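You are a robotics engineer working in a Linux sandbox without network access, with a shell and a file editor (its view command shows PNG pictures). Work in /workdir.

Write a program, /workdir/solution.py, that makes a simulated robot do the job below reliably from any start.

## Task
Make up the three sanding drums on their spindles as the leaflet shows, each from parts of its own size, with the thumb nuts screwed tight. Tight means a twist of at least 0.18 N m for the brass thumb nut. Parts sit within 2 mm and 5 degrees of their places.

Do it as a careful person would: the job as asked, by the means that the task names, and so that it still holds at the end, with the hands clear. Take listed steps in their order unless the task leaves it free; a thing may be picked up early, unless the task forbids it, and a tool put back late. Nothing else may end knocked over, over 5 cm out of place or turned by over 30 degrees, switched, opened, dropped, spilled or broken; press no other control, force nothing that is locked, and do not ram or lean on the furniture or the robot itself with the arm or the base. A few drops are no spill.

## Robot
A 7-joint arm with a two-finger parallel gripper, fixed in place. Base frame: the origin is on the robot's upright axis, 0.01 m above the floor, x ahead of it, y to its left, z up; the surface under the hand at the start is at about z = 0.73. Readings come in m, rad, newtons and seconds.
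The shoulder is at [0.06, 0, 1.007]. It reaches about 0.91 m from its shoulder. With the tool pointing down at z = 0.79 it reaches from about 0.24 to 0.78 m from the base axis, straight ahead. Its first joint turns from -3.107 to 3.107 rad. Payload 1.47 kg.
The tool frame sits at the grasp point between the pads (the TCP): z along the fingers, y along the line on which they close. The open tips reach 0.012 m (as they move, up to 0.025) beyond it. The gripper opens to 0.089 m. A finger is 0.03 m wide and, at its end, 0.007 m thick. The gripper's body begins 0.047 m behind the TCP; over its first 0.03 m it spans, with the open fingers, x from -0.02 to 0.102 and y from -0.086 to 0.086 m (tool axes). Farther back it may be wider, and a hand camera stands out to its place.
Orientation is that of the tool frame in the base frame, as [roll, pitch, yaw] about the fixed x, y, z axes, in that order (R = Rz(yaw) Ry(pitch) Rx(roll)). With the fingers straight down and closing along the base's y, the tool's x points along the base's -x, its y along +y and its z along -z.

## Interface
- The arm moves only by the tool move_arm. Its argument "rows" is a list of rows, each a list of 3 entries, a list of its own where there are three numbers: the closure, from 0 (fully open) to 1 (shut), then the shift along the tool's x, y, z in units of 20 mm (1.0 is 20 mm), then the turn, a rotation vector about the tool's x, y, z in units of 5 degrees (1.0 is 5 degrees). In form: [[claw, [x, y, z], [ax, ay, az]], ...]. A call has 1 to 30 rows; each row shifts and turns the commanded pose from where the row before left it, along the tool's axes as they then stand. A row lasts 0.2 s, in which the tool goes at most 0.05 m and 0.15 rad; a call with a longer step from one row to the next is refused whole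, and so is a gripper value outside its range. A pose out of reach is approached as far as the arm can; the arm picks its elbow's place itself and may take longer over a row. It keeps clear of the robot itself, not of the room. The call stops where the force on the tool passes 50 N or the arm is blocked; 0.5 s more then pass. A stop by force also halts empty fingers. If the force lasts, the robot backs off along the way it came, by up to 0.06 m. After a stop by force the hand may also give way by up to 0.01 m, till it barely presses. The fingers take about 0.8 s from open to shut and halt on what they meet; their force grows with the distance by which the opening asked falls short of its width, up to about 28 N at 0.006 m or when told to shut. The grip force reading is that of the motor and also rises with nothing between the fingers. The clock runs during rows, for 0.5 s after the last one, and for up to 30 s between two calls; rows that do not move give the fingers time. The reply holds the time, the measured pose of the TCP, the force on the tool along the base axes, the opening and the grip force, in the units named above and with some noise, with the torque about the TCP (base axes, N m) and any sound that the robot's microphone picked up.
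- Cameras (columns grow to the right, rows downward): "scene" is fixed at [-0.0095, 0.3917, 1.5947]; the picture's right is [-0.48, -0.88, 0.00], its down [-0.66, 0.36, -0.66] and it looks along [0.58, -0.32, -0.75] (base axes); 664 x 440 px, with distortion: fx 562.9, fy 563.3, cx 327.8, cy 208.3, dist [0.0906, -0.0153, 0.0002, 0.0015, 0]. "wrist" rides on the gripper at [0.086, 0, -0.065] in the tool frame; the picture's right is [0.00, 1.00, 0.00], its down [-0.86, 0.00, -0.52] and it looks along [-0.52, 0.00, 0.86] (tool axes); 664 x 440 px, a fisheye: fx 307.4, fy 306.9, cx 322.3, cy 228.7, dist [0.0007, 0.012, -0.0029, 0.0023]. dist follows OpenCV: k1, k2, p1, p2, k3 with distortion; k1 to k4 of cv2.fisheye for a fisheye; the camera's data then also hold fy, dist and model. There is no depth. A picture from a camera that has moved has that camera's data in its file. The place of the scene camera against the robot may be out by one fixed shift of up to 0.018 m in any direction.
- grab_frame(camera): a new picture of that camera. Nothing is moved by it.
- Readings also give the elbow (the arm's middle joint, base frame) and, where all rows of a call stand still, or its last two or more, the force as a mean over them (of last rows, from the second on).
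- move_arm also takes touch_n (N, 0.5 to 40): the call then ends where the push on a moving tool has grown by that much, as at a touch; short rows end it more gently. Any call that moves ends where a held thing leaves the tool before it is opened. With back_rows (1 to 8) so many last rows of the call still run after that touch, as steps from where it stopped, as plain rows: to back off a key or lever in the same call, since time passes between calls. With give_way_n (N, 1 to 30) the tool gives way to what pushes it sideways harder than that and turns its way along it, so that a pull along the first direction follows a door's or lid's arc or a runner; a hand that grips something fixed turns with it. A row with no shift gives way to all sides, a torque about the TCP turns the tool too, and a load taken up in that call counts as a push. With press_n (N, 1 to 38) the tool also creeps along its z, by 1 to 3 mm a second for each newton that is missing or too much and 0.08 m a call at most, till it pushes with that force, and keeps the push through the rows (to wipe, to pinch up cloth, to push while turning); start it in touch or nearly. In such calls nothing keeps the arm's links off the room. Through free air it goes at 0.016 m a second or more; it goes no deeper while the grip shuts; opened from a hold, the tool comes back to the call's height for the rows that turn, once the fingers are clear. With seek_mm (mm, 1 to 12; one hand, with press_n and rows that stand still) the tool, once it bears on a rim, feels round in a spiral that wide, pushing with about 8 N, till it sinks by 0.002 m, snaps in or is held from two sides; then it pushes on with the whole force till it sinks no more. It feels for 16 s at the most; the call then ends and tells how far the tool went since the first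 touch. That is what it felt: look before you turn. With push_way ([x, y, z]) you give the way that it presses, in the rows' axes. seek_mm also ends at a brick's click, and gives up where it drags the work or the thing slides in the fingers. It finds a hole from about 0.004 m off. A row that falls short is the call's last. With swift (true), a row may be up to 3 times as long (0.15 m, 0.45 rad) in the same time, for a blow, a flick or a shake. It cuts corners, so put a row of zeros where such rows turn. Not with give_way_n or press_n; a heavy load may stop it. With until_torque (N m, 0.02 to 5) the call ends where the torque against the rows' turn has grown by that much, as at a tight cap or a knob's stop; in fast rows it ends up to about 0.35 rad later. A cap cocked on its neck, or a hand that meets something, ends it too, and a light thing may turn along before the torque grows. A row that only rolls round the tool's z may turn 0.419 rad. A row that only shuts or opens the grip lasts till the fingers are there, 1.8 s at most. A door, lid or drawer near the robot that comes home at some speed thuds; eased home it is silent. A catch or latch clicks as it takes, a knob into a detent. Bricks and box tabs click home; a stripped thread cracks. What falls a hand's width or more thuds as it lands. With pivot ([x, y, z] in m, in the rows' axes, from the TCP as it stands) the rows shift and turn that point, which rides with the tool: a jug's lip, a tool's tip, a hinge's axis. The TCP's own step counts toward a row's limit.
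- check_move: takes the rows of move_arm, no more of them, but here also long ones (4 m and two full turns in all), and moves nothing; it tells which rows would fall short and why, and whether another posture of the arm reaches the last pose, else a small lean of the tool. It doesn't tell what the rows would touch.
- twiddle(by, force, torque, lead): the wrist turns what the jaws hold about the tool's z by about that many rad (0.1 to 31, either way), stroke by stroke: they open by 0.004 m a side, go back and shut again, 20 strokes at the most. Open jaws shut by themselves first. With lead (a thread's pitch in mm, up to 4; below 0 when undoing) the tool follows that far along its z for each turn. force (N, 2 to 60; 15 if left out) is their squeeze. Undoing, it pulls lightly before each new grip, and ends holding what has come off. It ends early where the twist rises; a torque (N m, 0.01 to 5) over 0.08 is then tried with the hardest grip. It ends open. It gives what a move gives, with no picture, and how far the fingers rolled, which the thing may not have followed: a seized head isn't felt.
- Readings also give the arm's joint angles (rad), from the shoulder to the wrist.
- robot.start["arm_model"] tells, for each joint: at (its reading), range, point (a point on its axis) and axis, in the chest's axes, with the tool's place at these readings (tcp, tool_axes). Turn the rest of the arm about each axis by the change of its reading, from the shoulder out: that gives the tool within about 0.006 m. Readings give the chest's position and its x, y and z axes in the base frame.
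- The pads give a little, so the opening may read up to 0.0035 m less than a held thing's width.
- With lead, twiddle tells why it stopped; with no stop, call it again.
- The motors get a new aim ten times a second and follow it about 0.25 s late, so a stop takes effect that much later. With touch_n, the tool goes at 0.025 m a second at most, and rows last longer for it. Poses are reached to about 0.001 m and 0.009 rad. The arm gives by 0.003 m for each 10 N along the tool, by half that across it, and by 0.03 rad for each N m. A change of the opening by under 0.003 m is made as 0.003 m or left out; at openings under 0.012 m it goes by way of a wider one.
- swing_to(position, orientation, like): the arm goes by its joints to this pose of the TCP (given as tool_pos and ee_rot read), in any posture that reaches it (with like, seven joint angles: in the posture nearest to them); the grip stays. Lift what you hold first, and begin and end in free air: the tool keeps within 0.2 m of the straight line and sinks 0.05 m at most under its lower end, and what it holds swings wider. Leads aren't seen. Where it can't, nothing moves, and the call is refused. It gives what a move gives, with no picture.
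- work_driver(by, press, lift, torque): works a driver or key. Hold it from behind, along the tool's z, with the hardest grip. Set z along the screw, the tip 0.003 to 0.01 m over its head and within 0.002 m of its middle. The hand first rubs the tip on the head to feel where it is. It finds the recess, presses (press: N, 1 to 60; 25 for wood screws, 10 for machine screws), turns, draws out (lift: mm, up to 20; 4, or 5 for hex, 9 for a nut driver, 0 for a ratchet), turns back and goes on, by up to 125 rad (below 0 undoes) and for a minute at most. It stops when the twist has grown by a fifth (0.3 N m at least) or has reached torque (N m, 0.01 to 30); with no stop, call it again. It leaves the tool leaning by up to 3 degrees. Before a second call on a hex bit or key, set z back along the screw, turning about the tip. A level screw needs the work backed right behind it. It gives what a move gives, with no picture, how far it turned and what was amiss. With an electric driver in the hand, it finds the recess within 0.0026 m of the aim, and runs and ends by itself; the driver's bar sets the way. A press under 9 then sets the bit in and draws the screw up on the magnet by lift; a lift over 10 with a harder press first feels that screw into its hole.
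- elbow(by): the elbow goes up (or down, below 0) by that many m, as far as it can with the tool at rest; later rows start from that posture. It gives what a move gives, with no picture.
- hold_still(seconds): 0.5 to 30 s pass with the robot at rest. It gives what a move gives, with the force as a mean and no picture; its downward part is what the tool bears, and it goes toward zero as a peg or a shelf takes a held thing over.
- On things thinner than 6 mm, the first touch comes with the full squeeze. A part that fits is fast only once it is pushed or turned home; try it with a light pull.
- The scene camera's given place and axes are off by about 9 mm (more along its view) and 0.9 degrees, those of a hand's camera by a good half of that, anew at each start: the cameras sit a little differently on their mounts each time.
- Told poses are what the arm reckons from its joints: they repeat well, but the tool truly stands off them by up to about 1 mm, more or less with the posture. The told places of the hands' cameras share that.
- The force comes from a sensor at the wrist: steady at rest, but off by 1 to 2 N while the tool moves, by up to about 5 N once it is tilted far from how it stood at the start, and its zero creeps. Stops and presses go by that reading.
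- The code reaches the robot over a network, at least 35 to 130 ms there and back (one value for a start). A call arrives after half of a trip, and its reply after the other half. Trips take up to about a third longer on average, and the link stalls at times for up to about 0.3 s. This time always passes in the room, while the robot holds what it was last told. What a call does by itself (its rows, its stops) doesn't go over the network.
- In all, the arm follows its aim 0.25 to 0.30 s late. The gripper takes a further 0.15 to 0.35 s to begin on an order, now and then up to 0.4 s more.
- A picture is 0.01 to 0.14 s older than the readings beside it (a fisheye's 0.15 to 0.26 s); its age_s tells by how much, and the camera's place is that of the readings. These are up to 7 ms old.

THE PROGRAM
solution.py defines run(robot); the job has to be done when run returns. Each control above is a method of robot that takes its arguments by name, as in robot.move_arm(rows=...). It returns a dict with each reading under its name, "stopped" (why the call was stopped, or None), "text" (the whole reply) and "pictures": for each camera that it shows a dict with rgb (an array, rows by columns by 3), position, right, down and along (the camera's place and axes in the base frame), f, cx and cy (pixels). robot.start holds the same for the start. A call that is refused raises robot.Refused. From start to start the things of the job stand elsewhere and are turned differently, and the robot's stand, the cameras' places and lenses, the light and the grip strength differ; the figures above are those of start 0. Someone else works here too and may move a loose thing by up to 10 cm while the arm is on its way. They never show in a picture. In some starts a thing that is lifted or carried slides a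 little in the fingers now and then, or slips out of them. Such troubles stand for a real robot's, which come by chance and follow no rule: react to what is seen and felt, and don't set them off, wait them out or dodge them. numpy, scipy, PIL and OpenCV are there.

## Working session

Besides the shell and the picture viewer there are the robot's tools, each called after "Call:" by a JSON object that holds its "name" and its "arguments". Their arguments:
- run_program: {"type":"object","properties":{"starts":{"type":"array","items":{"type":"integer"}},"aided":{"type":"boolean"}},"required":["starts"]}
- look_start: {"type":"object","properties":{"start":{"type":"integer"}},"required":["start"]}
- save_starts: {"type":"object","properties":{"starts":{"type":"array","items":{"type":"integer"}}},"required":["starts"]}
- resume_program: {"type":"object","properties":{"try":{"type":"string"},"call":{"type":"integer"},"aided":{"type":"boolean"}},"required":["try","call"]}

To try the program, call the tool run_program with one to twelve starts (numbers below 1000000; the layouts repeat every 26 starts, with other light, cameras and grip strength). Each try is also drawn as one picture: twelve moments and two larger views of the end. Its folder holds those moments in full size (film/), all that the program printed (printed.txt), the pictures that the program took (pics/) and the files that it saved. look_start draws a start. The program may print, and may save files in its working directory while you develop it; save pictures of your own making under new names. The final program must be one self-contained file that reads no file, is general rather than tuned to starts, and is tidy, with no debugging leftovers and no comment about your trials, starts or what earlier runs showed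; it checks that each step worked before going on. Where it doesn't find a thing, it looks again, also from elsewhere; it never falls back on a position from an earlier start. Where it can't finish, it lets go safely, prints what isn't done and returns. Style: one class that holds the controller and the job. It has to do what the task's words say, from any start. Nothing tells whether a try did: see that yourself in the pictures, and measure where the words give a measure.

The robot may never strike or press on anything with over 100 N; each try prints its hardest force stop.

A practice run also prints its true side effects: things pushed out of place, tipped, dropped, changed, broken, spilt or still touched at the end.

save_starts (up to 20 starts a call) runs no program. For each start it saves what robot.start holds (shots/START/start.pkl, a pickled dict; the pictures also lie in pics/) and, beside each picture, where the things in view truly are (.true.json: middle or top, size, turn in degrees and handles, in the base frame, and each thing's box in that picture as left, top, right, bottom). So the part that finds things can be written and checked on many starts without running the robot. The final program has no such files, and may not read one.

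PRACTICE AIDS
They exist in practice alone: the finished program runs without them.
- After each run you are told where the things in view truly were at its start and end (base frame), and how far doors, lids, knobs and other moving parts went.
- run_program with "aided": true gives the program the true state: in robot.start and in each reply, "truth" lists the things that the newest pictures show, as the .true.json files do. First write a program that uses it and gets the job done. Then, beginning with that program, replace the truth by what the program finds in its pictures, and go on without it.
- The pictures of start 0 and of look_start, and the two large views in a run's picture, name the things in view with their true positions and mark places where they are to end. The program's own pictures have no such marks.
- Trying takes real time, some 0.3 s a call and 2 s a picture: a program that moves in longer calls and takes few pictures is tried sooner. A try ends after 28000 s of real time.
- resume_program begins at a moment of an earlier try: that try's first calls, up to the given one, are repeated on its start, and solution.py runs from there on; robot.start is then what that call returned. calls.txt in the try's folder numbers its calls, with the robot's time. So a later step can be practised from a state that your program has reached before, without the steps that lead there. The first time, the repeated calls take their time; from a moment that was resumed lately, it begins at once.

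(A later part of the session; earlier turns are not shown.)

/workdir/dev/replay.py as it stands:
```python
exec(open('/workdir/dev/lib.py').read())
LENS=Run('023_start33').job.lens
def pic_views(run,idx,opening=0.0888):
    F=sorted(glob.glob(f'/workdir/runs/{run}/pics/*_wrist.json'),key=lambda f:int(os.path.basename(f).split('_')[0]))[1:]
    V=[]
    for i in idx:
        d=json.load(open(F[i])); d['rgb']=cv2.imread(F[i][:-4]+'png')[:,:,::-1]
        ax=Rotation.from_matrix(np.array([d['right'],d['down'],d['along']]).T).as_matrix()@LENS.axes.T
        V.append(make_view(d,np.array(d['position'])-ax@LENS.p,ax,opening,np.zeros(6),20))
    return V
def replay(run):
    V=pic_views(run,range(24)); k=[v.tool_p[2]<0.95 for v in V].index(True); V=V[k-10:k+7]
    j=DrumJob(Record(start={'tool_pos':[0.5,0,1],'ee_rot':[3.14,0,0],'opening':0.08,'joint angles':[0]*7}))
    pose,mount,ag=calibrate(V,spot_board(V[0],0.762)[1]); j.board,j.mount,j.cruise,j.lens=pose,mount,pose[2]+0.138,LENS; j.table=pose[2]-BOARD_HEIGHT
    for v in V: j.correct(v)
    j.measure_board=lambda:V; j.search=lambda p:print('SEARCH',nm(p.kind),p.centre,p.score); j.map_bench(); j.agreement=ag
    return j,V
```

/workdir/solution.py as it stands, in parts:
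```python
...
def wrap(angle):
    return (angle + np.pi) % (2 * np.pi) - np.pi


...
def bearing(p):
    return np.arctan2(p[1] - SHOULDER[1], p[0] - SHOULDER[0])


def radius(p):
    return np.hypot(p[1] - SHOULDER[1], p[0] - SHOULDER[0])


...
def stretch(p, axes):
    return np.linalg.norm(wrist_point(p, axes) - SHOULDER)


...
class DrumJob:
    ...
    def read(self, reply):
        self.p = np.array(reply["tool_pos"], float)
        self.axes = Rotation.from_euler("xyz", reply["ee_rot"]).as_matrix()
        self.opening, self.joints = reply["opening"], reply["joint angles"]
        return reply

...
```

Call:
{"name": "run_program", "arguments": {"starts": [5238,5264,5276,137,138,139,140,143,144,145,146,147]}}

```text
start 5238: the program ran to its end; ended at 1935 s after 854 calls; force stops 0; side effects: none; picture: runs/044_start5238/film.png
truly, at the start (base frame, m): small flange middle [0.359, -0.143, 0.737], turned -124.0 degrees; small rubber drum middle [0.701, -0.016, 0.756], turned 43.0 degrees; small sanding sleeve middle [0.492, -0.634, 0.755], turned 147.0 degrees; small washer middle [0.642, -0.33, 0.748], turned -98.0 degrees; medium flange middle [0.397, -0.217, 0.737], turned 139.0 degrees; medium rubber drum middle [0.593, -0.08, 0.756], turned 165.0 degrees; medium sanding sleeve middle [0.461, -0.315, 0.755], turned -16.0 degrees; medium washer middle [0.632, -0.375, 0.748], turned -101.0 degrees; large flange middle [0.463, 0.089, 0.737], turned 171.0 degrees; large rubber drum middle [0.83, -0.08, 0.756], turned 26.0 degrees; large sanding sleeve middle [0.373, -0.604, 0.755], turned 22.0 degrees; large washer middle [0.658, -0.242, 0.748], turned -101.0 degrees; brass thumb nut middle [0.482, -0.509, 0.74], turned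 136.0 degrees; brass thumb nut middle [0.594, -0.733, 0.74], turned -25.0 degrees; brass thumb nut middle [0.593, -0.457, 0.74], turned 86.0 degrees
truly, at the end (base frame, m): small flange middle [0.566, -0.195, 0.759], turned -74.0 degrees; small rubber drum middle [0.567, -0.194, 0.787], turned 77.0 degrees; small sanding sleeve middle [0.567, -0.194, 0.786], turned -131.0 degrees; small washer middle [0.566, -0.194, 0.811], turned 31.0 degrees; medium flange middle [0.549, -0.282, 0.759], turned -126.0 degrees; medium rubber drum middle [0.549, -0.282, 0.787], turned -151.0 degrees; medium sanding sleeve middle [0.549, -0.283, 0.786], turned 28.0 degrees; medium washer middle [0.549, -0.282, 0.811], turned 53.0 degrees; large flange middle [0.531, -0.375, 0.759], turned -164.0 degrees; large rubber drum middle [0.531, -0.375, 0.787], turned 97.0 degrees; large sanding sleeve middle [0.53, -0.376, 0.786], turned -149.0 degrees; large washer middle [0.531, -0.376, 0.811], turned 33.0 degrees; brass thumb nut middle [0.566, -0.194, 0.82], turned -149.0 degrees; brass thumb nut middle [0.53, -0.375, 0.82], turned 15.0 degrees; brass thumb nut middle [0.549, -0.282, 0.82], turned 141.0 degrees
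Looking again for the large nut.
Looking again for the large sleeve.
Looking again for the large nut.
Looking again for the large sleeve.
All three drums are made up. Twist borne by their nuts: small 0.27 N m, medium 0.27 N m, large 0.29 N m.

start 5264: the program ran to its end; ended at 2042 s after 1015 calls; force stops 0; side effects: none; picture: runs/044_start5264/film.png
truly, at the start (base frame, m): small flange middle [0.359, -0.143, 0.734], turned -124.0 degrees; small rubber drum middle [0.701, -0.016, 0.753], turned 43.0 degrees; small sanding sleeve middle [0.492, -0.634, 0.752], turned 147.0 degrees; small washer middle [0.642, -0.331, 0.745], turned -98.0 degrees; medium flange middle [0.397, -0.217, 0.734], turned 139.0 degrees; medium rubber drum middle [0.593, -0.08, 0.753], turned 165.0 degrees; medium sanding sleeve middle [0.461, -0.315, 0.752], turned -16.0 degrees; medium washer middle [0.632, -0.375, 0.745], turned -101.0 degrees; large flange middle [0.463, 0.089, 0.734], turned 171.0 degrees; large rubber drum middle [0.83, -0.08, 0.753], turned 26.0 degrees; large sanding sleeve middle [0.373, -0.604, 0.752], turned 22.0 degrees; large washer middle [0.658, -0.243, 0.745], turned -101.0 degrees; brass thumb nut middle [0.482, -0.509, 0.737], turned 136.0 degrees; brass thumb nut middle [0.594, -0.733, 0.737], turned -25.0 degrees; brass thumb nut middle [0.593, -0.457, 0.737], turned 86.0 degrees; steel spacer middle [0.559, 0.164, 0.737], turned -101.0 degrees
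truly, at the end (base frame, m): small flange middle [0.565, -0.194, 0.756], turned -73.0 degrees; small rubber drum middle [0.566, -0.194, 0.784], turned 79.0 degrees; small sanding sleeve middle [0.566, -0.194, 0.783], turned -116.0 degrees; medium flange middle [0.548, -0.282, 0.756], turned -156.0 degrees; medium rubber drum middle [0.549, -0.282, 0.784], turned -150.0 degrees; medium sanding sleeve middle [0.549, -0.282, 0.783], turned 29.0 degrees; medium washer middle [0.548, -0.282, 0.808], turned 54.0 degrees; large flange middle [0.53, -0.375, 0.756], turned -164.0 degrees; large rubber drum middle [0.531, -0.375, 0.784], turned 97.0 degrees; large sanding sleeve middle [0.531, -0.376, 0.783], turned 29.0 degrees; large washer middle [0.531, -0.375, 0.808], turned 33.0 degrees; brass thumb nut middle [0.566, -0.194, 0.817], turned -152.0 degrees; brass thumb nut middle [0.53, -0.375, 0.817], turned 86.0 degrees; brass thumb nut middle [0.549, -0.282, 0.817], turned 142.0 degrees
Looking again for the large nut.
Looking again for the large sleeve.
Looking again for the large nut.
Looking again for the large nut.
Looking again for the large nut.
Looking again for the large nut.
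Looking again for the large nut.
Looking again for the large nut.
Looking again for the large nut.
Looking again for the large nut.
All three drums are made up. Twist borne by their nuts: small 0.28 N m, medium 0.35 N m, large 0.30 N m.

start 5276: the program ran to its end; ended at 1880 s after 905 calls; force stops 0; side effects: none; picture: runs/044_start5276/film.png
truly, at the start (base frame, m): small flange middle [0.515, 0.239, 0.743], turned 155.0 degrees; small rubber drum middle [0.657, 0.146, 0.761], turned -132.0 degrees; small sanding sleeve middle [0.543, -0.328, 0.761], turned -56.0 degrees; small washer middle [0.742, -0.102, 0.754], turned -98.0 degrees; medium flange middle [0.588, 0.117, 0.743], turned -13.0 degrees; medium rubber drum middle [0.52, 0.181, 0.761], turned 89.0 degrees; medium sanding sleeve middle [0.673, -0.342, 0.761], turned -128.0 degrees; medium washer middle [0.731, -0.178, 0.754], turned -99.0 degrees; large flange middle [0.814, 0.192, 0.743], turned -62.0 degrees; large rubber drum middle [0.476, 0.062, 0.761], turned 30.0 degrees; large sanding sleeve middle [0.713, -0.498, 0.761], turned 107.0 degrees; large washer middle [0.751, -0.032, 0.754], turned -98.0 degrees; brass thumb nut middle [0.516, -0.143, 0.746], turned -144.0 degrees; brass thumb nut middle [0.522, -0.433, 0.746], turned 113.0 degrees; brass thumb nut middle [0.513, -0.215, 0.746], turned -135.0 degrees
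truly, at the end (base frame, m): small flange middle [0.656, 0.011, 0.765], turned 108.0 degrees; small rubber drum middle [0.656, 0.01, 0.792], turned -110.0 degrees; small sanding sleeve middle [0.655, 0.01, 0.792], turned 15.0 degrees; small washer middle [0.656, 0.01, 0.817], turned 33.0 degrees; medium flange middle [0.644, -0.078, 0.765], turned 45.0 degrees; medium rubber drum middle [0.644, -0.079, 0.792], turned 98.0 degrees; medium sanding sleeve middle [0.645, -0.079, 0.792], turned -64.0 degrees; medium washer middle [0.644, -0.079, 0.817], turned -125.0 degrees; large flange middle [0.632, -0.173, 0.765], turned -38.0 degrees; large rubber drum middle [0.632, -0.173, 0.792], turned 52.0 degrees; large sanding sleeve middle [0.632, -0.174, 0.792], turned -175.0 degrees; large washer middle [0.632, -0.173, 0.817], turned -102.0 degrees; brass thumb nut middle [0.656, 0.01, 0.826], turned -149.0 degrees; brass thumb nut middle [0.631, -0.173, 0.826], turned -178.0 degrees; brass thumb nut middle [0.644, -0.079, 0.826], turned -108.0 degrees
The large drum has slipped from the fingers.
Looking again for the large drum.
The large washer has slipped from the fingers.
Looking again for the large washer.
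The large washer has slipped from the fingers.
Looking again for the large washer.
The large washer has slipped from the fingers.
Looking again for the large washer.
The small nut has slipped from the fingers.
Looking again for the small nut.
All three drums are made up. Twist borne by their nuts: small 0.28 N m, medium 0.31 N m, large 0.28 N m.

start 137: the program ran to its end; ended at 1699 s after 774 calls; force stops 0; side effects: none; picture: runs/044_start137/film.png
truly, at the start (base frame, m): small flange middle [0.553, 0.001, 0.751], turned -99.0 degrees; small rubber drum middle [0.833, -0.049, 0.77], turned -177.0 degrees; small sanding sleeve middle [0.517, -0.651, 0.769], turned -169.0 degrees; small washer middle [0.657, -0.312, 0.762], turned -127.0 degrees; medium flange middle [0.472, -0.068, 0.751], turned 34.0 degrees; medium rubber drum middle [0.446, -0.189, 0.77], turned 74.0 degrees; medium sanding sleeve middle [0.454, -0.492, 0.769], turned -96.0 degrees; medium washer middle [0.615, -0.366, 0.762], turned -129.0 degrees; large flange middle [0.766, -0.081, 0.751], turned 135.0 degrees; large rubber drum middle [0.732, 0.05, 0.77], turned -19.0 degrees; large sanding sleeve middle [0.368, -0.242, 0.769], turned 81.0 degrees; large washer middle [0.704, -0.253, 0.762], turned -130.0 degrees; brass thumb nut middle [0.346, -0.456, 0.754], turned -168.0 degrees; brass thumb nut middle [0.507, -0.444, 0.754], turned -15.0 degrees; brass thumb nut middle [0.237, -0.447, 0.754], turned 164.0 degrees
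truly, at the end (base frame, m): small flange middle [0.637, -0.172, 0.773], turned -100.0 degrees; small rubber drum middle [0.637, -0.173, 0.801], turned -161.0 degrees; small sanding sleeve middle [0.637, -0.173, 0.8], turned -85.0 degrees; small washer middle [0.637, -0.173, 0.825], turned -174.0 degrees; medium flange middle [0.583, -0.244, 0.773], turned 73.0 degrees; medium rubber drum middle [0.583, -0.245, 0.801], turned 98.0 degrees; medium sanding sleeve middle [0.584, -0.245, 0.8], turned -41.0 degrees; medium washer middle [0.584, -0.245, 0.825], turned -155.0 degrees; large flange middle [0.526, -0.32, 0.773], turned 154.0 degrees; large rubber drum middle [0.526, -0.32, 0.801], turned -14.0 degrees; large sanding sleeve middle [0.526, -0.32, 0.8], turned 127.0 degrees; large washer middle [0.526, -0.32, 0.825], turned -172.0 degrees; brass thumb nut middle [0.526, -0.32, 0.834], turned -137.0 degrees; brass thumb nut middle [0.637, -0.172, 0.834], turned 27.0 degrees; brass thumb nut middle [0.583, -0.244, 0.834], turned -137.0 degrees
The medium flange has slipped from the fingers.
Looking again for the medium flange.
The small sleeve has slipped from the fingers.
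Looking again for the small sleeve.
All three drums are made up. Twist borne by their nuts: small 0.26 N m, medium 0.32 N m, large 0.32 N m.

start 138: the program ran to its end; ended at 1738 s after 820 calls; force stops 0; side effects: none; picture: runs/044_start138/film.png
truly, at the start (base frame, m): small flange middle [0.754, 0.279, 0.748], turned 173.0 degrees; small rubber drum middle [0.732, 0.179, 0.767], turned -50.0 degrees; small sanding sleeve middle [0.537, 0.02, 0.766], turned -78.0 degrees; small washer middle [0.745, 0.031, 0.759], turned -88.0 degrees; medium flange middle [0.513, 0.161, 0.748], turned -139.0 degrees; medium rubber drum middle [0.441, 0.105, 0.767], turned -143.0 degrees; medium sanding sleeve middle [0.577, -0.304, 0.766], turned 31.0 degrees; medium washer middle [0.747, -0.034, 0.759], turned -88.0 degrees; large flange middle [0.68, 0.378, 0.748], turned 15.0 degrees; large rubber drum middle [0.664, 0.276, 0.767], turned -18.0 degrees; large sanding sleeve middle [0.88, -0.263, 0.766], turned 65.0 degrees; large washer middle [0.743, 0.101, 0.759], turned -88.0 degrees; brass thumb nut middle [0.557, -0.076, 0.751], turned -49.0 degrees; brass thumb nut middle [0.758, -0.096, 0.751], turned 161.0 degrees; brass thumb nut middle [0.804, -0.008, 0.751], turned -161.0 degrees
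truly, at the end (base frame, m): small flange middle [0.643, 0.128, 0.77], turned -140.0 degrees; small rubber drum middle [0.642, 0.128, 0.798], turned -97.0 degrees; small sanding sleeve middle [0.642, 0.128, 0.797], turned -74.0 degrees; small washer middle [0.642, 0.128, 0.822], turned -134.0 degrees; medium flange middle [0.645, 0.039, 0.77], turned -115.0 degrees; medium rubber drum middle [0.644, 0.038, 0.798], turned -109.0 degrees; medium sanding sleeve middle [0.645, 0.038, 0.797], turned 105.0 degrees; medium washer middle [0.645, 0.038, 0.822], turned -113.0 degrees; large flange middle [0.647, -0.057, 0.77], turned -25.0 degrees; large rubber drum middle [0.648, -0.057, 0.798], turned 17.0 degrees; large sanding sleeve middle [0.649, -0.057, 0.797], turned 124.0 degrees; large washer middle [0.648, -0.057, 0.822], turned -134.0 degrees; brass thumb nut middle [0.642, 0.128, 0.831], turned 143.0 degrees; brass thumb nut middle [0.647, -0.057, 0.831], turned -92.0 degrees; brass thumb nut middle [0.645, 0.038, 0.831], turned -141.0 degrees
The large flange has slipped from the fingers.
Looking again for the large flange.
The large flange has slipped from the fingers.
Looking again for the large flange.
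The large drum has slipped from the fingers.
Looking again for the large drum.
All three drums are made up. Twist borne by their nuts: small 0.32 N m, medium 0.26 N m, large 0.28 N m.

start 139: the program ran to its end; ended at 1644 s after 705 calls; force stops 0; side effects: none; picture: runs/044_start139/film.png
truly, at the start (base frame, m): small flange middle [0.578, 0.264, 0.736], turned 56.0 degrees; small rubber drum middle [0.554, 0.054, 0.754], turned 55.0 degrees; small sanding sleeve middle [0.664, -0.381, 0.754], turned -56.0 degrees; small washer middle [0.726, -0.101, 0.747], turned -101.0 degrees; medium flange middle [0.811, 0.25, 0.736], turned -132.0 degrees; medium rubber drum middle [0.454, 0.002, 0.754], turned -126.0 degrees; medium sanding sleeve middle [0.478, -0.287, 0.754], turned 68.0 degrees; medium washer middle [0.713, -0.165, 0.747], turned -101.0 degrees; large flange middle [0.746, 0.105, 0.736], turned 56.0 degrees; large rubber drum middle [0.545, 0.344, 0.754], turned -124.0 degrees; large sanding sleeve middle [0.44, -0.207, 0.754], turned -108.0 degrees; large washer middle [0.74, -0.032, 0.747], turned -101.0 degrees; brass thumb nut middle [0.542, 0.001, 0.739], turned 52.0 degrees; brass thumb nut middle [0.484, -0.462, 0.739], turned -131.0 degrees; brass thumb nut middle [0.527, -0.084, 0.739], turned 55.0 degrees
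truly, at the end (base frame, m): small flange middle [0.648, 0.017, 0.758], turned 20.0 degrees; small rubber drum middle [0.648, 0.017, 0.785], turned 9.0 degrees; small sanding sleeve middle [0.648, 0.017, 0.785], turned 9.0 degrees; small washer middle [0.647, 0.017, 0.81], turned -148.0 degrees; medium flange middle [0.63, -0.072, 0.758], turned -115.0 degrees; medium rubber drum middle [0.63, -0.071, 0.785], turned -90.0 degrees; medium sanding sleeve middle [0.631, -0.072, 0.785], turned 135.0 degrees; medium washer middle [0.63, -0.072, 0.81], turned -126.0 degrees; large flange middle [0.612, -0.164, 0.758], turned 80.0 degrees; large rubber drum middle [0.612, -0.164, 0.785], turned -130.0 degrees; large sanding sleeve middle [0.612, -0.165, 0.785], turned -44.0 degrees; large washer middle [0.611, -0.164, 0.81], turned -147.0 degrees; brass thumb nut middle [0.647, 0.017, 0.819], turned -80.0 degrees; brass thumb nut middle [0.611, -0.165, 0.819], turned -60.0 degrees; brass thumb nut middle [0.63, -0.072, 0.819], turned -65.0 degrees
Looking again for the large drum.
All three drums are made up. Twist borne by their nuts: small 0.29 N m, medium 0.29 N m, large 0.28 N m.

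start 140: the program ran to its end; ended at 1729 s after 780 calls; force stops 0; side effects: none; picture: runs/044_start140/film.png
truly, at the start (base frame, m): small flange middle [0.735, -0.002, 0.738], turned -161.0 degrees; small rubber drum middle [0.614, 0.186, 0.756], turned -62.0 degrees; small sanding sleeve middle [0.694, -0.159, 0.756], turned 129.0 degrees; small washer middle [0.7, -0.006, 0.749], turned -83.0 degrees; medium flange middle [0.548, 0.247, 0.738], turned 102.0 degrees; medium rubber drum middle [0.376, 0.172, 0.756], turned 90.0 degrees; medium sanding sleeve middle [0.874, -0.268, 0.756], turned -14.0 degrees; medium washer middle [0.708, -0.071, 0.749], turned -83.0 degrees; large flange middle [0.635, 0.357, 0.738], turned -74.0 degrees; large rubber drum middle [0.775, 0.283, 0.756], turned 148.0 degrees; large sanding sleeve middle [0.702, -0.252, 0.756], turned 112.0 degrees; large washer middle [0.692, 0.063, 0.749], turned -83.0 degrees; brass thumb nut middle [0.422, -0.111, 0.741], turned -3.0 degrees; brass thumb nut middle [0.481, -0.064, 0.741], turned 73.0 degrees; brass thumb nut middle [0.486, -0.154, 0.741], turned 135.0 degrees
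truly, at the end (base frame, m): small flange middle [0.59, 0.082, 0.76], turned 42.0 degrees; small rubber drum middle [0.59, 0.082, 0.787], turned -26.0 degrees; small sanding sleeve middle [0.59, 0.082, 0.787], turned -156.0 degrees; small washer middle [0.589, 0.082, 0.812], turned 50.0 degrees; medium flange middle [0.6, -0.007, 0.76], turned 137.0 degrees; medium rubber drum middle [0.6, -0.007, 0.787], turned 104.0 degrees; medium sanding sleeve middle [0.6, -0.007, 0.787], turned 35.0 degrees; medium washer middle [0.599, -0.008, 0.812], turned -107.0 degrees; large flange middle [0.611, -0.102, 0.76], turned -54.0 degrees; large rubber drum middle [0.611, -0.102, 0.787], turned -158.0 degrees; large sanding sleeve middle [0.611, -0.102, 0.787], turned -171.0 degrees; large washer middle [0.611, -0.102, 0.812], turned 52.0 degrees; brass thumb nut middle [0.61, -0.102, 0.821], turned 10.0 degrees; brass thumb nut middle [0.6, -0.008, 0.821], turned 160.0 degrees; brass thumb nut middle [0.589, 0.082, 0.821], turned -164.0 degrees
All three drums are made up. Twist borne by their nuts: small 0.30 N m, medium 0.34 N m, large 0.31 N m.

start 143: the program ran to its end; ended at 1710 s after 741 calls; force stops 1, the hardest at 50 N; side effects: none; picture: runs/044_start143/film.png
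truly, at the start (base frame, m): small flange middle [0.705, 0.191, 0.746], turned 176.0 degrees; small rubber drum middle [0.561, 0.402, 0.764], turned -132.0 degrees; small sanding sleeve middle [0.681, -0.212, 0.764], turned 95.0 degrees; small washer middle [0.692, 0.04, 0.757], turned -91.0 degrees; medium flange middle [0.688, 0.349, 0.746], turned -100.0 degrees; medium rubber drum middle [0.441, -0.061, 0.764], turned -37.0 degrees; medium sanding sleeve middle [0.446, -0.202, 0.764], turned -2.0 degrees; medium washer middle [0.692, -0.025, 0.757], turned -91.0 degrees; large flange middle [0.456, 0.226, 0.746], turned -106.0 degrees; large rubber drum middle [0.577, 0.279, 0.764], turned 83.0 degrees; large sanding sleeve middle [0.363, -0.149, 0.764], turned 92.0 degrees; large washer middle [0.693, 0.11, 0.757], turned -91.0 degrees; brass thumb nut middle [0.801, -0.279, 0.749], turned 1.0 degrees; brass thumb nut middle [0.572, -0.131, 0.749], turned -28.0 degrees; brass thumb nut middle [0.703, -0.124, 0.749], turned 88.0 degrees
truly, at the end (base frame, m): small flange middle [0.593, 0.14, 0.768], turned 153.0 degrees; small rubber drum middle [0.594, 0.14, 0.795], turned -129.0 degrees; small sanding sleeve middle [0.594, 0.14, 0.795], turned 159.0 degrees; small washer middle [0.593, 0.141, 0.82], turned -138.0 degrees; medium flange middle [0.593, 0.051, 0.768], turned -82.0 degrees; medium rubber drum middle [0.593, 0.051, 0.795], turned 9.0 degrees; medium sanding sleeve middle [0.593, 0.051, 0.795], turned 75.0 degrees; medium washer middle [0.592, 0.051, 0.82], turned -116.0 degrees; large flange middle [0.592, -0.044, 0.768], turned -99.0 degrees; large rubber drum middle [0.592, -0.044, 0.795], turned 99.0 degrees; large sanding sleeve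 middle [0.592, -0.044, 0.795], turned 168.0 degrees; large washer middle [0.592, -0.044, 0.82], turned -136.0 degrees; brass thumb nut middle [0.591, -0.044, 0.829], turned 43.0 degrees; brass thumb nut middle [0.593, 0.141, 0.829], turned 95.0 degrees; brass thumb nut middle [0.592, 0.051, 0.829], turned 149.0 degrees
All three drums are made up. Twist borne by their nuts: small 0.28 N m, medium 0.33 N m, large 0.27 N m.

start 144: the program ran to its end; ended at 1665 s after 714 calls; force stops 0; side effects: none; picture: runs/044_start144/film.png
truly, at the start (base frame, m): small flange middle [0.471, 0.002, 0.74], turned 79.0 degrees; small rubber drum middle [0.677, 0.081, 0.759], turned -156.0 degrees; small sanding sleeve middle [0.418, -0.404, 0.758], turned -140.0 degrees; small washer middle [0.678, -0.062, 0.751], turned -96.0 degrees; medium flange middle [0.548, 0.218, 0.74], turned 78.0 degrees; medium rubber drum middle [0.73, 0.142, 0.759], turned 1.0 degrees; medium sanding sleeve middle [0.65, -0.38, 0.758], turned 158.0 degrees; medium washer middle [0.673, -0.126, 0.751], turned -97.0 degrees; large flange middle [0.47, -0.196, 0.74], turned 165.0 degrees; large rubber drum middle [0.764, 0.278, 0.759], turned 45.0 degrees; large sanding sleeve middle [0.456, -0.274, 0.758], turned -18.0 degrees; large washer middle [0.686, 0.007, 0.751], turned -96.0 degrees; brass thumb nut middle [0.471, -0.106, 0.743], turned -89.0 degrees; brass thumb nut middle [0.656, -0.239, 0.743], turned -152.0 degrees; brass thumb nut middle [0.573, -0.341, 0.743], turned 39.0 degrees
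truly, at the end (base frame, m): small flange middle [0.59, 0.048, 0.762], turned 162.0 degrees; small rubber drum middle [0.589, 0.048, 0.79], turned -124.0 degrees; small sanding sleeve middle [0.59, 0.048, 0.789], turned -55.0 degrees; small washer middle [0.589, 0.048, 0.814], turned -143.0 degrees; medium flange middle [0.579, -0.042, 0.762], turned 90.0 degrees; medium rubber drum middle [0.58, -0.041, 0.79], turned 15.0 degrees; medium sanding sleeve middle [0.581, -0.041, 0.789], turned -130.0 degrees; medium washer middle [0.58, -0.041, 0.814], turned -136.0 degrees; large flange middle [0.57, -0.136, 0.762], turned -20.0 degrees; large rubber drum middle [0.57, -0.136, 0.79], turned 59.0 degrees; large sanding sleeve middle [0.57, -0.137, 0.789], turned 53.0 degrees; large washer middle [0.57, -0.136, 0.814], turned -141.0 degrees; brass thumb nut middle [0.589, 0.048, 0.823], turned 102.0 degrees; brass thumb nut middle [0.58, -0.042, 0.823], turned -100.0 degrees; brass thumb nut middle [0.57, -0.136, 0.823], turned 99.0 degrees
Looking again for the medium sleeve.
All three drums are made up. Twist borne by their nuts: small 0.28 N m, medium 0.35 N m, large 0.29 N m.

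start 145: the program ran to its end; ended at 1674 s after 775 calls; force stops 0; side effects: none; picture: runs/044_start145/film.png
truly, at the start (base frame, m): small flange middle [0.786, 0.209, 0.754], turned 78.0 degrees; small rubber drum middle [0.494, 0.124, 0.772], turned -161.0 degrees; small sanding sleeve middle [0.613, -0.196, 0.772], turned -25.0 degrees; small washer middle [0.713, -0.025, 0.765], turned -99.0 degrees; medium flange middle [0.485, 0.06, 0.754], turned -84.0 degrees; medium rubber drum middle [0.875, 0.203, 0.772], turned 51.0 degrees; medium sanding sleeve middle [0.635, -0.351, 0.772], turned -42.0 degrees; medium washer middle [0.703, -0.077, 0.765], turned -100.0 degrees; large flange middle [0.481, 0.367, 0.754], turned 14.0 degrees; large rubber drum middle [0.718, 0.332, 0.772], turned -18.0 degrees; large sanding sleeve middle [0.531, -0.211, 0.772], turned 43.0 degrees; large washer middle [0.724, 0.044, 0.765], turned -99.0 degrees; brass thumb nut middle [0.559, -0.402, 0.757], turned 157.0 degrees; brass thumb nut middle [0.357, -0.107, 0.757], turned -111.0 degrees; brass thumb nut middle [0.507, -0.006, 0.757], turned 103.0 degrees
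truly, at the end (base frame, m): small flange middle [0.63, 0.09, 0.776], turned 112.0 degrees; small rubber drum middle [0.63, 0.089, 0.803], turned -127.0 degrees; small sanding sleeve middle [0.63, 0.089, 0.803], turned -41.0 degrees; small washer middle [0.63, 0.089, 0.828], turned -145.0 degrees; medium flange middle [0.616, 0.001, 0.776], turned -105.0 degrees; medium rubber drum middle [0.616, 0.001, 0.803], turned 63.0 degrees; medium sanding sleeve middle [0.615, 0.001, 0.803], turned 23.0 degrees; medium washer middle [0.616, 0.0, 0.828], turned -139.0 degrees; large flange middle [0.601, -0.094, 0.776], turned 6.0 degrees; large rubber drum middle [0.601, -0.094, 0.803], turned -20.0 degrees; large sanding sleeve middle [0.602, -0.094, 0.803], turned 110.0 degrees; large washer middle [0.602, -0.094, 0.828], turned -111.0 degrees; brass thumb nut middle [0.601, -0.094, 0.837], turned -145.0 degrees; brass thumb nut middle [0.616, 0.0, 0.837], turned -70.0 degrees; brass thumb nut middle [0.629, 0.089, 0.837], turned -23.0 degrees; sanding drum leaflet middle [0.845, -0.079, 0.882], turned -100.0 degrees
The small flange did not go on; it is set down and taken anew.
All three drums are made up. Twist borne by their nuts: small 0.34 N m, medium 0.31 N m, large 0.35 N m.

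start 146: the program ran to its end; ended at 1634 s after 724 calls; force stops 0; side effects: none; picture: runs/044_start146/film.png
truly, at the start (base frame, m): small flange middle [0.524, -0.048, 0.743], turned 145.0 degrees; small rubber drum middle [0.799, 0.093, 0.762], turned -132.0 degrees; small sanding sleeve middle [0.416, -0.505, 0.761], turned 35.0 degrees; small washer middle [0.692, -0.196, 0.754], turned -102.0 degrees; medium flange middle [0.751, -0.011, 0.743], turned 150.0 degrees; medium rubber drum middle [0.556, 0.17, 0.762], turned 54.0 degrees; medium sanding sleeve middle [0.718, -0.443, 0.761], turned -115.0 degrees; medium washer middle [0.677, -0.262, 0.754], turned -104.0 degrees; large flange middle [0.598, 0.059, 0.743], turned 65.0 degrees; large rubber drum middle [0.651, 0.151, 0.762], turned -65.0 degrees; large sanding sleeve middle [0.45, -0.432, 0.761], turned -104.0 degrees; large washer middle [0.706, -0.127, 0.754], turned -102.0 degrees; brass thumb nut middle [0.434, -0.099, 0.746], turned 152.0 degrees; brass thumb nut middle [0.477, -0.302, 0.746], turned 101.0 degrees; brass thumb nut middle [0.493, -0.225, 0.746], turned -67.0 degrees
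truly, at the end (base frame, m): small flange middle [0.615, -0.077, 0.765], turned 176.0 degrees; small rubber drum middle [0.615, -0.078, 0.793], turned -111.0 degrees; small sanding sleeve middle [0.615, -0.078, 0.792], turned 150.0 degrees; medium flange middle [0.596, -0.165, 0.765], turned 141.0 degrees; medium rubber drum middle [0.596, -0.165, 0.793], turned 67.0 degrees; medium sanding sleeve middle [0.597, -0.165, 0.792], turned -24.0 degrees; medium washer middle [0.596, -0.166, 0.817], turned -130.0 degrees; large flange middle [0.577, -0.259, 0.765], turned 91.0 degrees; large rubber drum middle [0.577, -0.259, 0.793], turned -49.0 degrees; large sanding sleeve middle [0.577, -0.259, 0.792], turned -23.0 degrees; large washer middle [0.577, -0.259, 0.817], turned -148.0 degrees; brass thumb nut middle [0.576, -0.259, 0.826], turned -177.0 degrees; brass thumb nut middle [0.614, -0.077, 0.826], turned -68.0 degrees; brass thumb nut middle [0.596, -0.166, 0.826], turned 137.0 degrees
All three drums are made up. Twist borne by their nuts: small 0.26 N m, medium 0.29 N m, large 0.28 N m.

start 147: the program ran to its end; ended at 1827 s after 826 calls; force stops 0; side effects: none; picture: runs/044_start147/film.png
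truly, at the start (base frame, m): small flange middle [0.479, 0.177, 0.739], turned -81.0 degrees; small rubber drum middle [0.751, 0.213, 0.758], turned -62.0 degrees; small sanding sleeve middle [0.445, -0.269, 0.757], turned -174.0 degrees; small washer middle [0.715, -0.076, 0.75], turned -96.0 degrees; medium flange middle [0.418, -0.072, 0.739], turned -164.0 degrees; medium rubber drum middle [0.663, 0.142, 0.758], turned -55.0 degrees; medium sanding sleeve middle [0.646, -0.264, 0.757], turned -20.0 degrees; medium washer middle [0.706, -0.15, 0.75], turned -93.0 degrees; large flange middle [0.74, 0.103, 0.739], turned -110.0 degrees; large rubber drum middle [0.743, 0.292, 0.758], turned -129.0 degrees; large sanding sleeve middle [0.435, -0.366, 0.757], turned 174.0 degrees; large washer middle [0.722, -0.007, 0.75], turned -96.0 degrees; brass thumb nut middle [0.674, -0.325, 0.742], turned -17.0 degrees; brass thumb nut middle [0.528, -0.082, 0.742], turned -120.0 degrees; brass thumb nut middle [0.792, -0.435, 0.742], turned 143.0 degrees
truly, at the end (base frame, m): small flange middle [0.626, 0.034, 0.761], turned -60.0 degrees; small rubber drum middle [0.626, 0.034, 0.789], turned -70.0 degrees; small sanding sleeve middle [0.626, 0.034, 0.788], turned -99.0 degrees; small washer middle [0.625, 0.034, 0.813], turned 37.0 degrees; medium flange middle [0.617, -0.056, 0.761], turned -142.0 degrees; medium rubber drum middle [0.617, -0.056, 0.789], turned -34.0 degrees; medium sanding sleeve middle [0.616, -0.056, 0.788], turned 53.0 degrees; medium washer middle [0.616, -0.056, 0.813], turned -118.0 degrees; large flange middle [0.607, -0.15, 0.761], turned -27.0 degrees; large rubber drum middle [0.607, -0.15, 0.789], turned -115.0 degrees; large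 sanding sleeve middle [0.607, -0.15, 0.788], turned -103.0 degrees; large washer middle [0.606, -0.151, 0.813], turned -141.0 degrees; brass thumb nut middle [0.616, -0.056, 0.822], turned 9.0 degrees; brass thumb nut middle [0.626, 0.034, 0.822], turned 67.0 degrees; brass thumb nut middle [0.606, -0.15, 0.822], turned -175.0 degrees
Looking again for the small flange.
The medium flange has slipped from the fingers.
Looking again for the medium flange.
The medium nut has slipped from the fingers.
Looking again for the medium nut.
All three drums are made up. Twist borne by their nuts: small 0.30 N m, medium 0.29 N m, large 0.26 N m.
```

```bash
cd /workdir && cp solution.py solution_v7.py; rm -rf src_v7; cp -r src src_v7; awk '{print $4,$5,$6,$7}' runs/044_start143/calls.txt | sort | uniq -c; awk '{d=$2-t; t=$2; if($4=="twiddle"||$4=="swing_to"||$4=="elbow") print $0, d}' runs/044_start143/calls.txt; python3 - <<'EOF'
exec(open('/workdir/dev/replay.py').read())
run='044_start5264'
F=sorted(glob.glob(f'/workdir/runs/{run}/pics/*_wrist.json'),key=lambda f:int(os.path.basename(f).split('_')[0]))[1:]
for i,f in enumerate(F):
    d=json.load(open(f)); ax=Rotation.from_matrix(np.array([d['right'],d['down'],d['along']]).T).as_matrix()@LENS.axes.T; p=np.array(d['position'])-ax@LENS.p
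    if radius(p)>0.78: print(i,os.path.basename(f),'r %.4f z %.4f tilt %.1f stretch %.3f'%(radius(p),p[2],np.degrees(np.arccos(-ax[2,2])),stretch(p,ax)), 'side %.0f'%np.degrees(wrap(np.arctan2(ax[0,1],-ax[1,1])-bearing(p))))
EOF
```

```text
     25 elbow   
    102 grab_frame   
    111 hold_still   
    493 move_arm   
      1 swing_to   
      9 twiddle   
1 3.9 s swing_to 3.9
48 69.7 s elbow 0.9
52 75.2 s elbow 1.3
294 498.9 s elbow 0.9
298 502.4 s elbow 1.1
329 557.1 s elbow 0.9
333 560.5 s elbow 1
349 584.9 s elbow 0.9
364 613.6 s elbow 1.2
368 617.0 s elbow 1
397 668.3 s elbow 1
401 671.9 s elbow 1.3
431 717.1 s elbow 0.9
435 720.7 s elbow 1.2
464 763.6 s elbow 0.9
468 767.2 s elbow 1.2
498 812.6 s elbow 0.9
502 816.1 s elbow 1.1
518 844.8 s elbow 1.4
540 934.7 s twiddle 55.4
546 1001.1 s twiddle 54.6
552 1087.6 s twiddle 74.8
568 1111.7 s elbow 2.4
608 1225.4 s twiddle 54.6
614 1292.4 s twiddle 55.2
620 1376.7 s twiddle 72.5
634 1399.1 s elbow 1.9
638 1404.0 s elbow 1.1
663 1450.1 s elbow 1
698 1505.6 s elbow 0.9
702 1509.0 s elbow 1
705 1512.2 s elbow 0.9
709 1573.0 s twiddle 55.7
715 1640.0 s twiddle 55.3
721 1680.8 s twiddle 29
107 815_wrist.json r 0.8494 z 0.8903 tilt 50.0 stretch 0.612 side 3
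108 818_wrist.json r 0.8494 z 0.7859 tilt 50.0 stretch 0.623 side 3
109 824_wrist.json r 0.8491 z 0.7600 tilt 50.0 stretch 0.628 side 3
```

```bash
cd /workdir && cat src/*.py dev/spy.py > solution.py
```

```text
(no output)
```

Call:
{"name": "run_program", "arguments": {"starts": [143,5264], "aided": true}}

```text
start 143: the program ran to its end; ended at 1731 s after 778 calls; force stops 0; side effects: none; picture: runs/045_start143/film.png
truly, at the start (base frame, m): small flange middle [0.705, 0.191, 0.746], turned 176.0 degrees; small rubber drum middle [0.561, 0.402, 0.764], turned -132.0 degrees; small sanding sleeve middle [0.681, -0.212, 0.764], turned 95.0 degrees; small washer middle [0.692, 0.04, 0.757], turned -91.0 degrees; medium flange middle [0.688, 0.349, 0.746], turned -100.0 degrees; medium rubber drum middle [0.441, -0.061, 0.764], turned -37.0 degrees; medium sanding sleeve middle [0.446, -0.202, 0.764], turned -2.0 degrees; medium washer middle [0.692, -0.025, 0.757], turned -91.0 degrees; large flange middle [0.456, 0.226, 0.746], turned -106.0 degrees; large rubber drum middle [0.577, 0.279, 0.764], turned 83.0 degrees; large sanding sleeve middle [0.363, -0.149, 0.764], turned 92.0 degrees; large washer middle [0.693, 0.11, 0.757], turned -91.0 degrees; brass thumb nut middle [0.801, -0.279, 0.749], turned 1.0 degrees; brass thumb nut middle [0.572, -0.131, 0.749], turned -28.0 degrees; brass thumb nut middle [0.703, -0.124, 0.749], turned 88.0 degrees
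truly, at the end (base frame, m): small flange middle [0.594, 0.14, 0.768], turned 152.0 degrees; small rubber drum middle [0.594, 0.14, 0.795], turned -130.0 degrees; small sanding sleeve middle [0.594, 0.14, 0.795], turned 160.0 degrees; small washer middle [0.593, 0.141, 0.82], turned -139.0 degrees; medium flange middle [0.592, 0.051, 0.768], turned -88.0 degrees; medium rubber drum middle [0.593, 0.051, 0.795], turned 13.0 degrees; medium sanding sleeve middle [0.593, 0.051, 0.795], turned 75.0 degrees; medium washer middle [0.593, 0.05, 0.82], turned -117.0 degrees; large flange middle [0.592, -0.045, 0.768], turned -100.0 degrees; large rubber drum middle [0.592, -0.045, 0.795], turned 100.0 degrees; large sanding sleeve middle [0.593, -0.045, 0.795], turned 168.0 degrees; large washer middle [0.592, -0.044, 0.82], turned -136.0 degrees; brass thumb nut middle [0.591, -0.044, 0.829], turned 42.0 degrees; brass thumb nut middle [0.593, 0.141, 0.829], turned 20.0 degrees; brass thumb nut middle [0.592, 0.051, 0.829], turned 152.0 degrees
0.2833333333333334 call 770
  confirm check_place Lnut view 107 call 776 True edges 0.79 colour 0.91 shift [-0.2  0.7] err [0.8 0.2 0.9]
All three drums are made up. Twist borne by their nuts: small 0.26 N m, medium 0.29 N m, large 0.28 N m.
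................................................................................................................................................................................................................................................................................................................................................................................................................................................................................................................................................................................................................................................................................................................................................................................................................................................................................................................................................................................................................................................................................................................................................................................................................................................................................................................................................................................................................................................................................................................................................................................................................................................................................................................................................................................................................................................................................................................................................................................................................................................................................
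224 10: it sank and bears again, or is 
291 10: it sank and bears again, or is 
428 10: it sank and bears again, or is 
463 10: it sank and bears again, or is 
unconfirmed pick Snut v 82 e 0.22 c 0.00 76
fitted 15 twists dz 0.1 0.26/26 0.29/4 0.28/6 cpu 29

start 5264: the program ran to its end; ended at 2046 s after 984 calls; force stops 0; side effects: none; picture: runs/045_start5264/film.png
truly, at the start (base frame, m): small flange middle [0.359, -0.143, 0.734], turned -124.0 degrees; small rubber drum middle [0.701, -0.016, 0.753], turned 43.0 degrees; small sanding sleeve middle [0.492, -0.634, 0.752], turned 147.0 degrees; small washer middle [0.642, -0.331, 0.745], turned -98.0 degrees; medium flange middle [0.397, -0.217, 0.734], turned 139.0 degrees; medium rubber drum middle [0.593, -0.08, 0.753], turned 165.0 degrees; medium sanding sleeve middle [0.461, -0.315, 0.752], turned -16.0 degrees; medium washer middle [0.632, -0.375, 0.745], turned -101.0 degrees; large flange middle [0.463, 0.089, 0.734], turned 171.0 degrees; large rubber drum middle [0.83, -0.08, 0.753], turned 26.0 degrees; large sanding sleeve middle [0.373, -0.604, 0.752], turned 22.0 degrees; large washer middle [0.658, -0.243, 0.745], turned -101.0 degrees; brass thumb nut middle [0.482, -0.509, 0.737], turned 136.0 degrees; brass thumb nut middle [0.594, -0.733, 0.737], turned -25.0 degrees; brass thumb nut middle [0.593, -0.457, 0.737], turned 86.0 degrees; steel spacer middle [0.559, 0.164, 0.737], turned -101.0 degrees
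truly, at the end (base frame, m): small flange middle [0.566, -0.193, 0.756], turned -75.0 degrees; small rubber drum middle [0.566, -0.194, 0.784], turned -119.0 degrees; small sanding sleeve middle [0.566, -0.194, 0.783], turned -108.0 degrees; medium flange middle [0.548, -0.282, 0.756], turned -168.0 degrees; medium rubber drum middle [0.549, -0.282, 0.784], turned -152.0 degrees; medium sanding sleeve middle [0.548, -0.282, 0.783], turned 28.0 degrees; medium washer middle [0.549, -0.282, 0.808], turned 53.0 degrees; large flange middle [0.53, -0.375, 0.756], turned -164.0 degrees; large rubber drum middle [0.53, -0.375, 0.784], turned 50.0 degrees; large sanding sleeve middle [0.53, -0.376, 0.783], turned 24.0 degrees; large washer middle [0.53, -0.375, 0.808], turned 33.0 degrees; brass thumb nut middle [0.566, -0.194, 0.817], turned -152.0 degrees; brass thumb nut middle [0.53, -0.375, 0.817], turned 157.0 degrees; brass thumb nut middle [0.549, -0.282, 0.817], turned 157.0 degrees
r [-0.204, 0.66, -0.592, 1.604, 0.412, 1.007, 1.855]
  twist 0.35000000000000003 call 977
  confirm check_place Lnut view 148 call 982 True edges 0.72 colour 0.92 shift [-0.2  0.1] err [ 0.5 -0.4  0.6]
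All three drums are made up. Twist borne by their nuts: small 0.32 N m, medium 0.32 N m, large 0.35 N m.
................................................................................................................................................................................................................................................................................................................................................................................................................................................................................................................................................................................................................................................................................................................................................................................................................................................................................................................................................................................................................................................................................................................................................................................................................................................................................................................................................................................................................................................................................................................................................................................................................................................................................................................................................................................................................................................................................................................................................................................................................................................................................
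unconfirmed pick Mflange v 38 e 0.42 c 0.00 56
slide seen Lflange [-1.3  0.   0.6] -1 deg v 51
slide seen Mnut [0.1 0.  3.1] -0 deg v 130
fitted 15 twists dz -0.4 0.32/7 0.32/10 0.35/7 cpu 33
```

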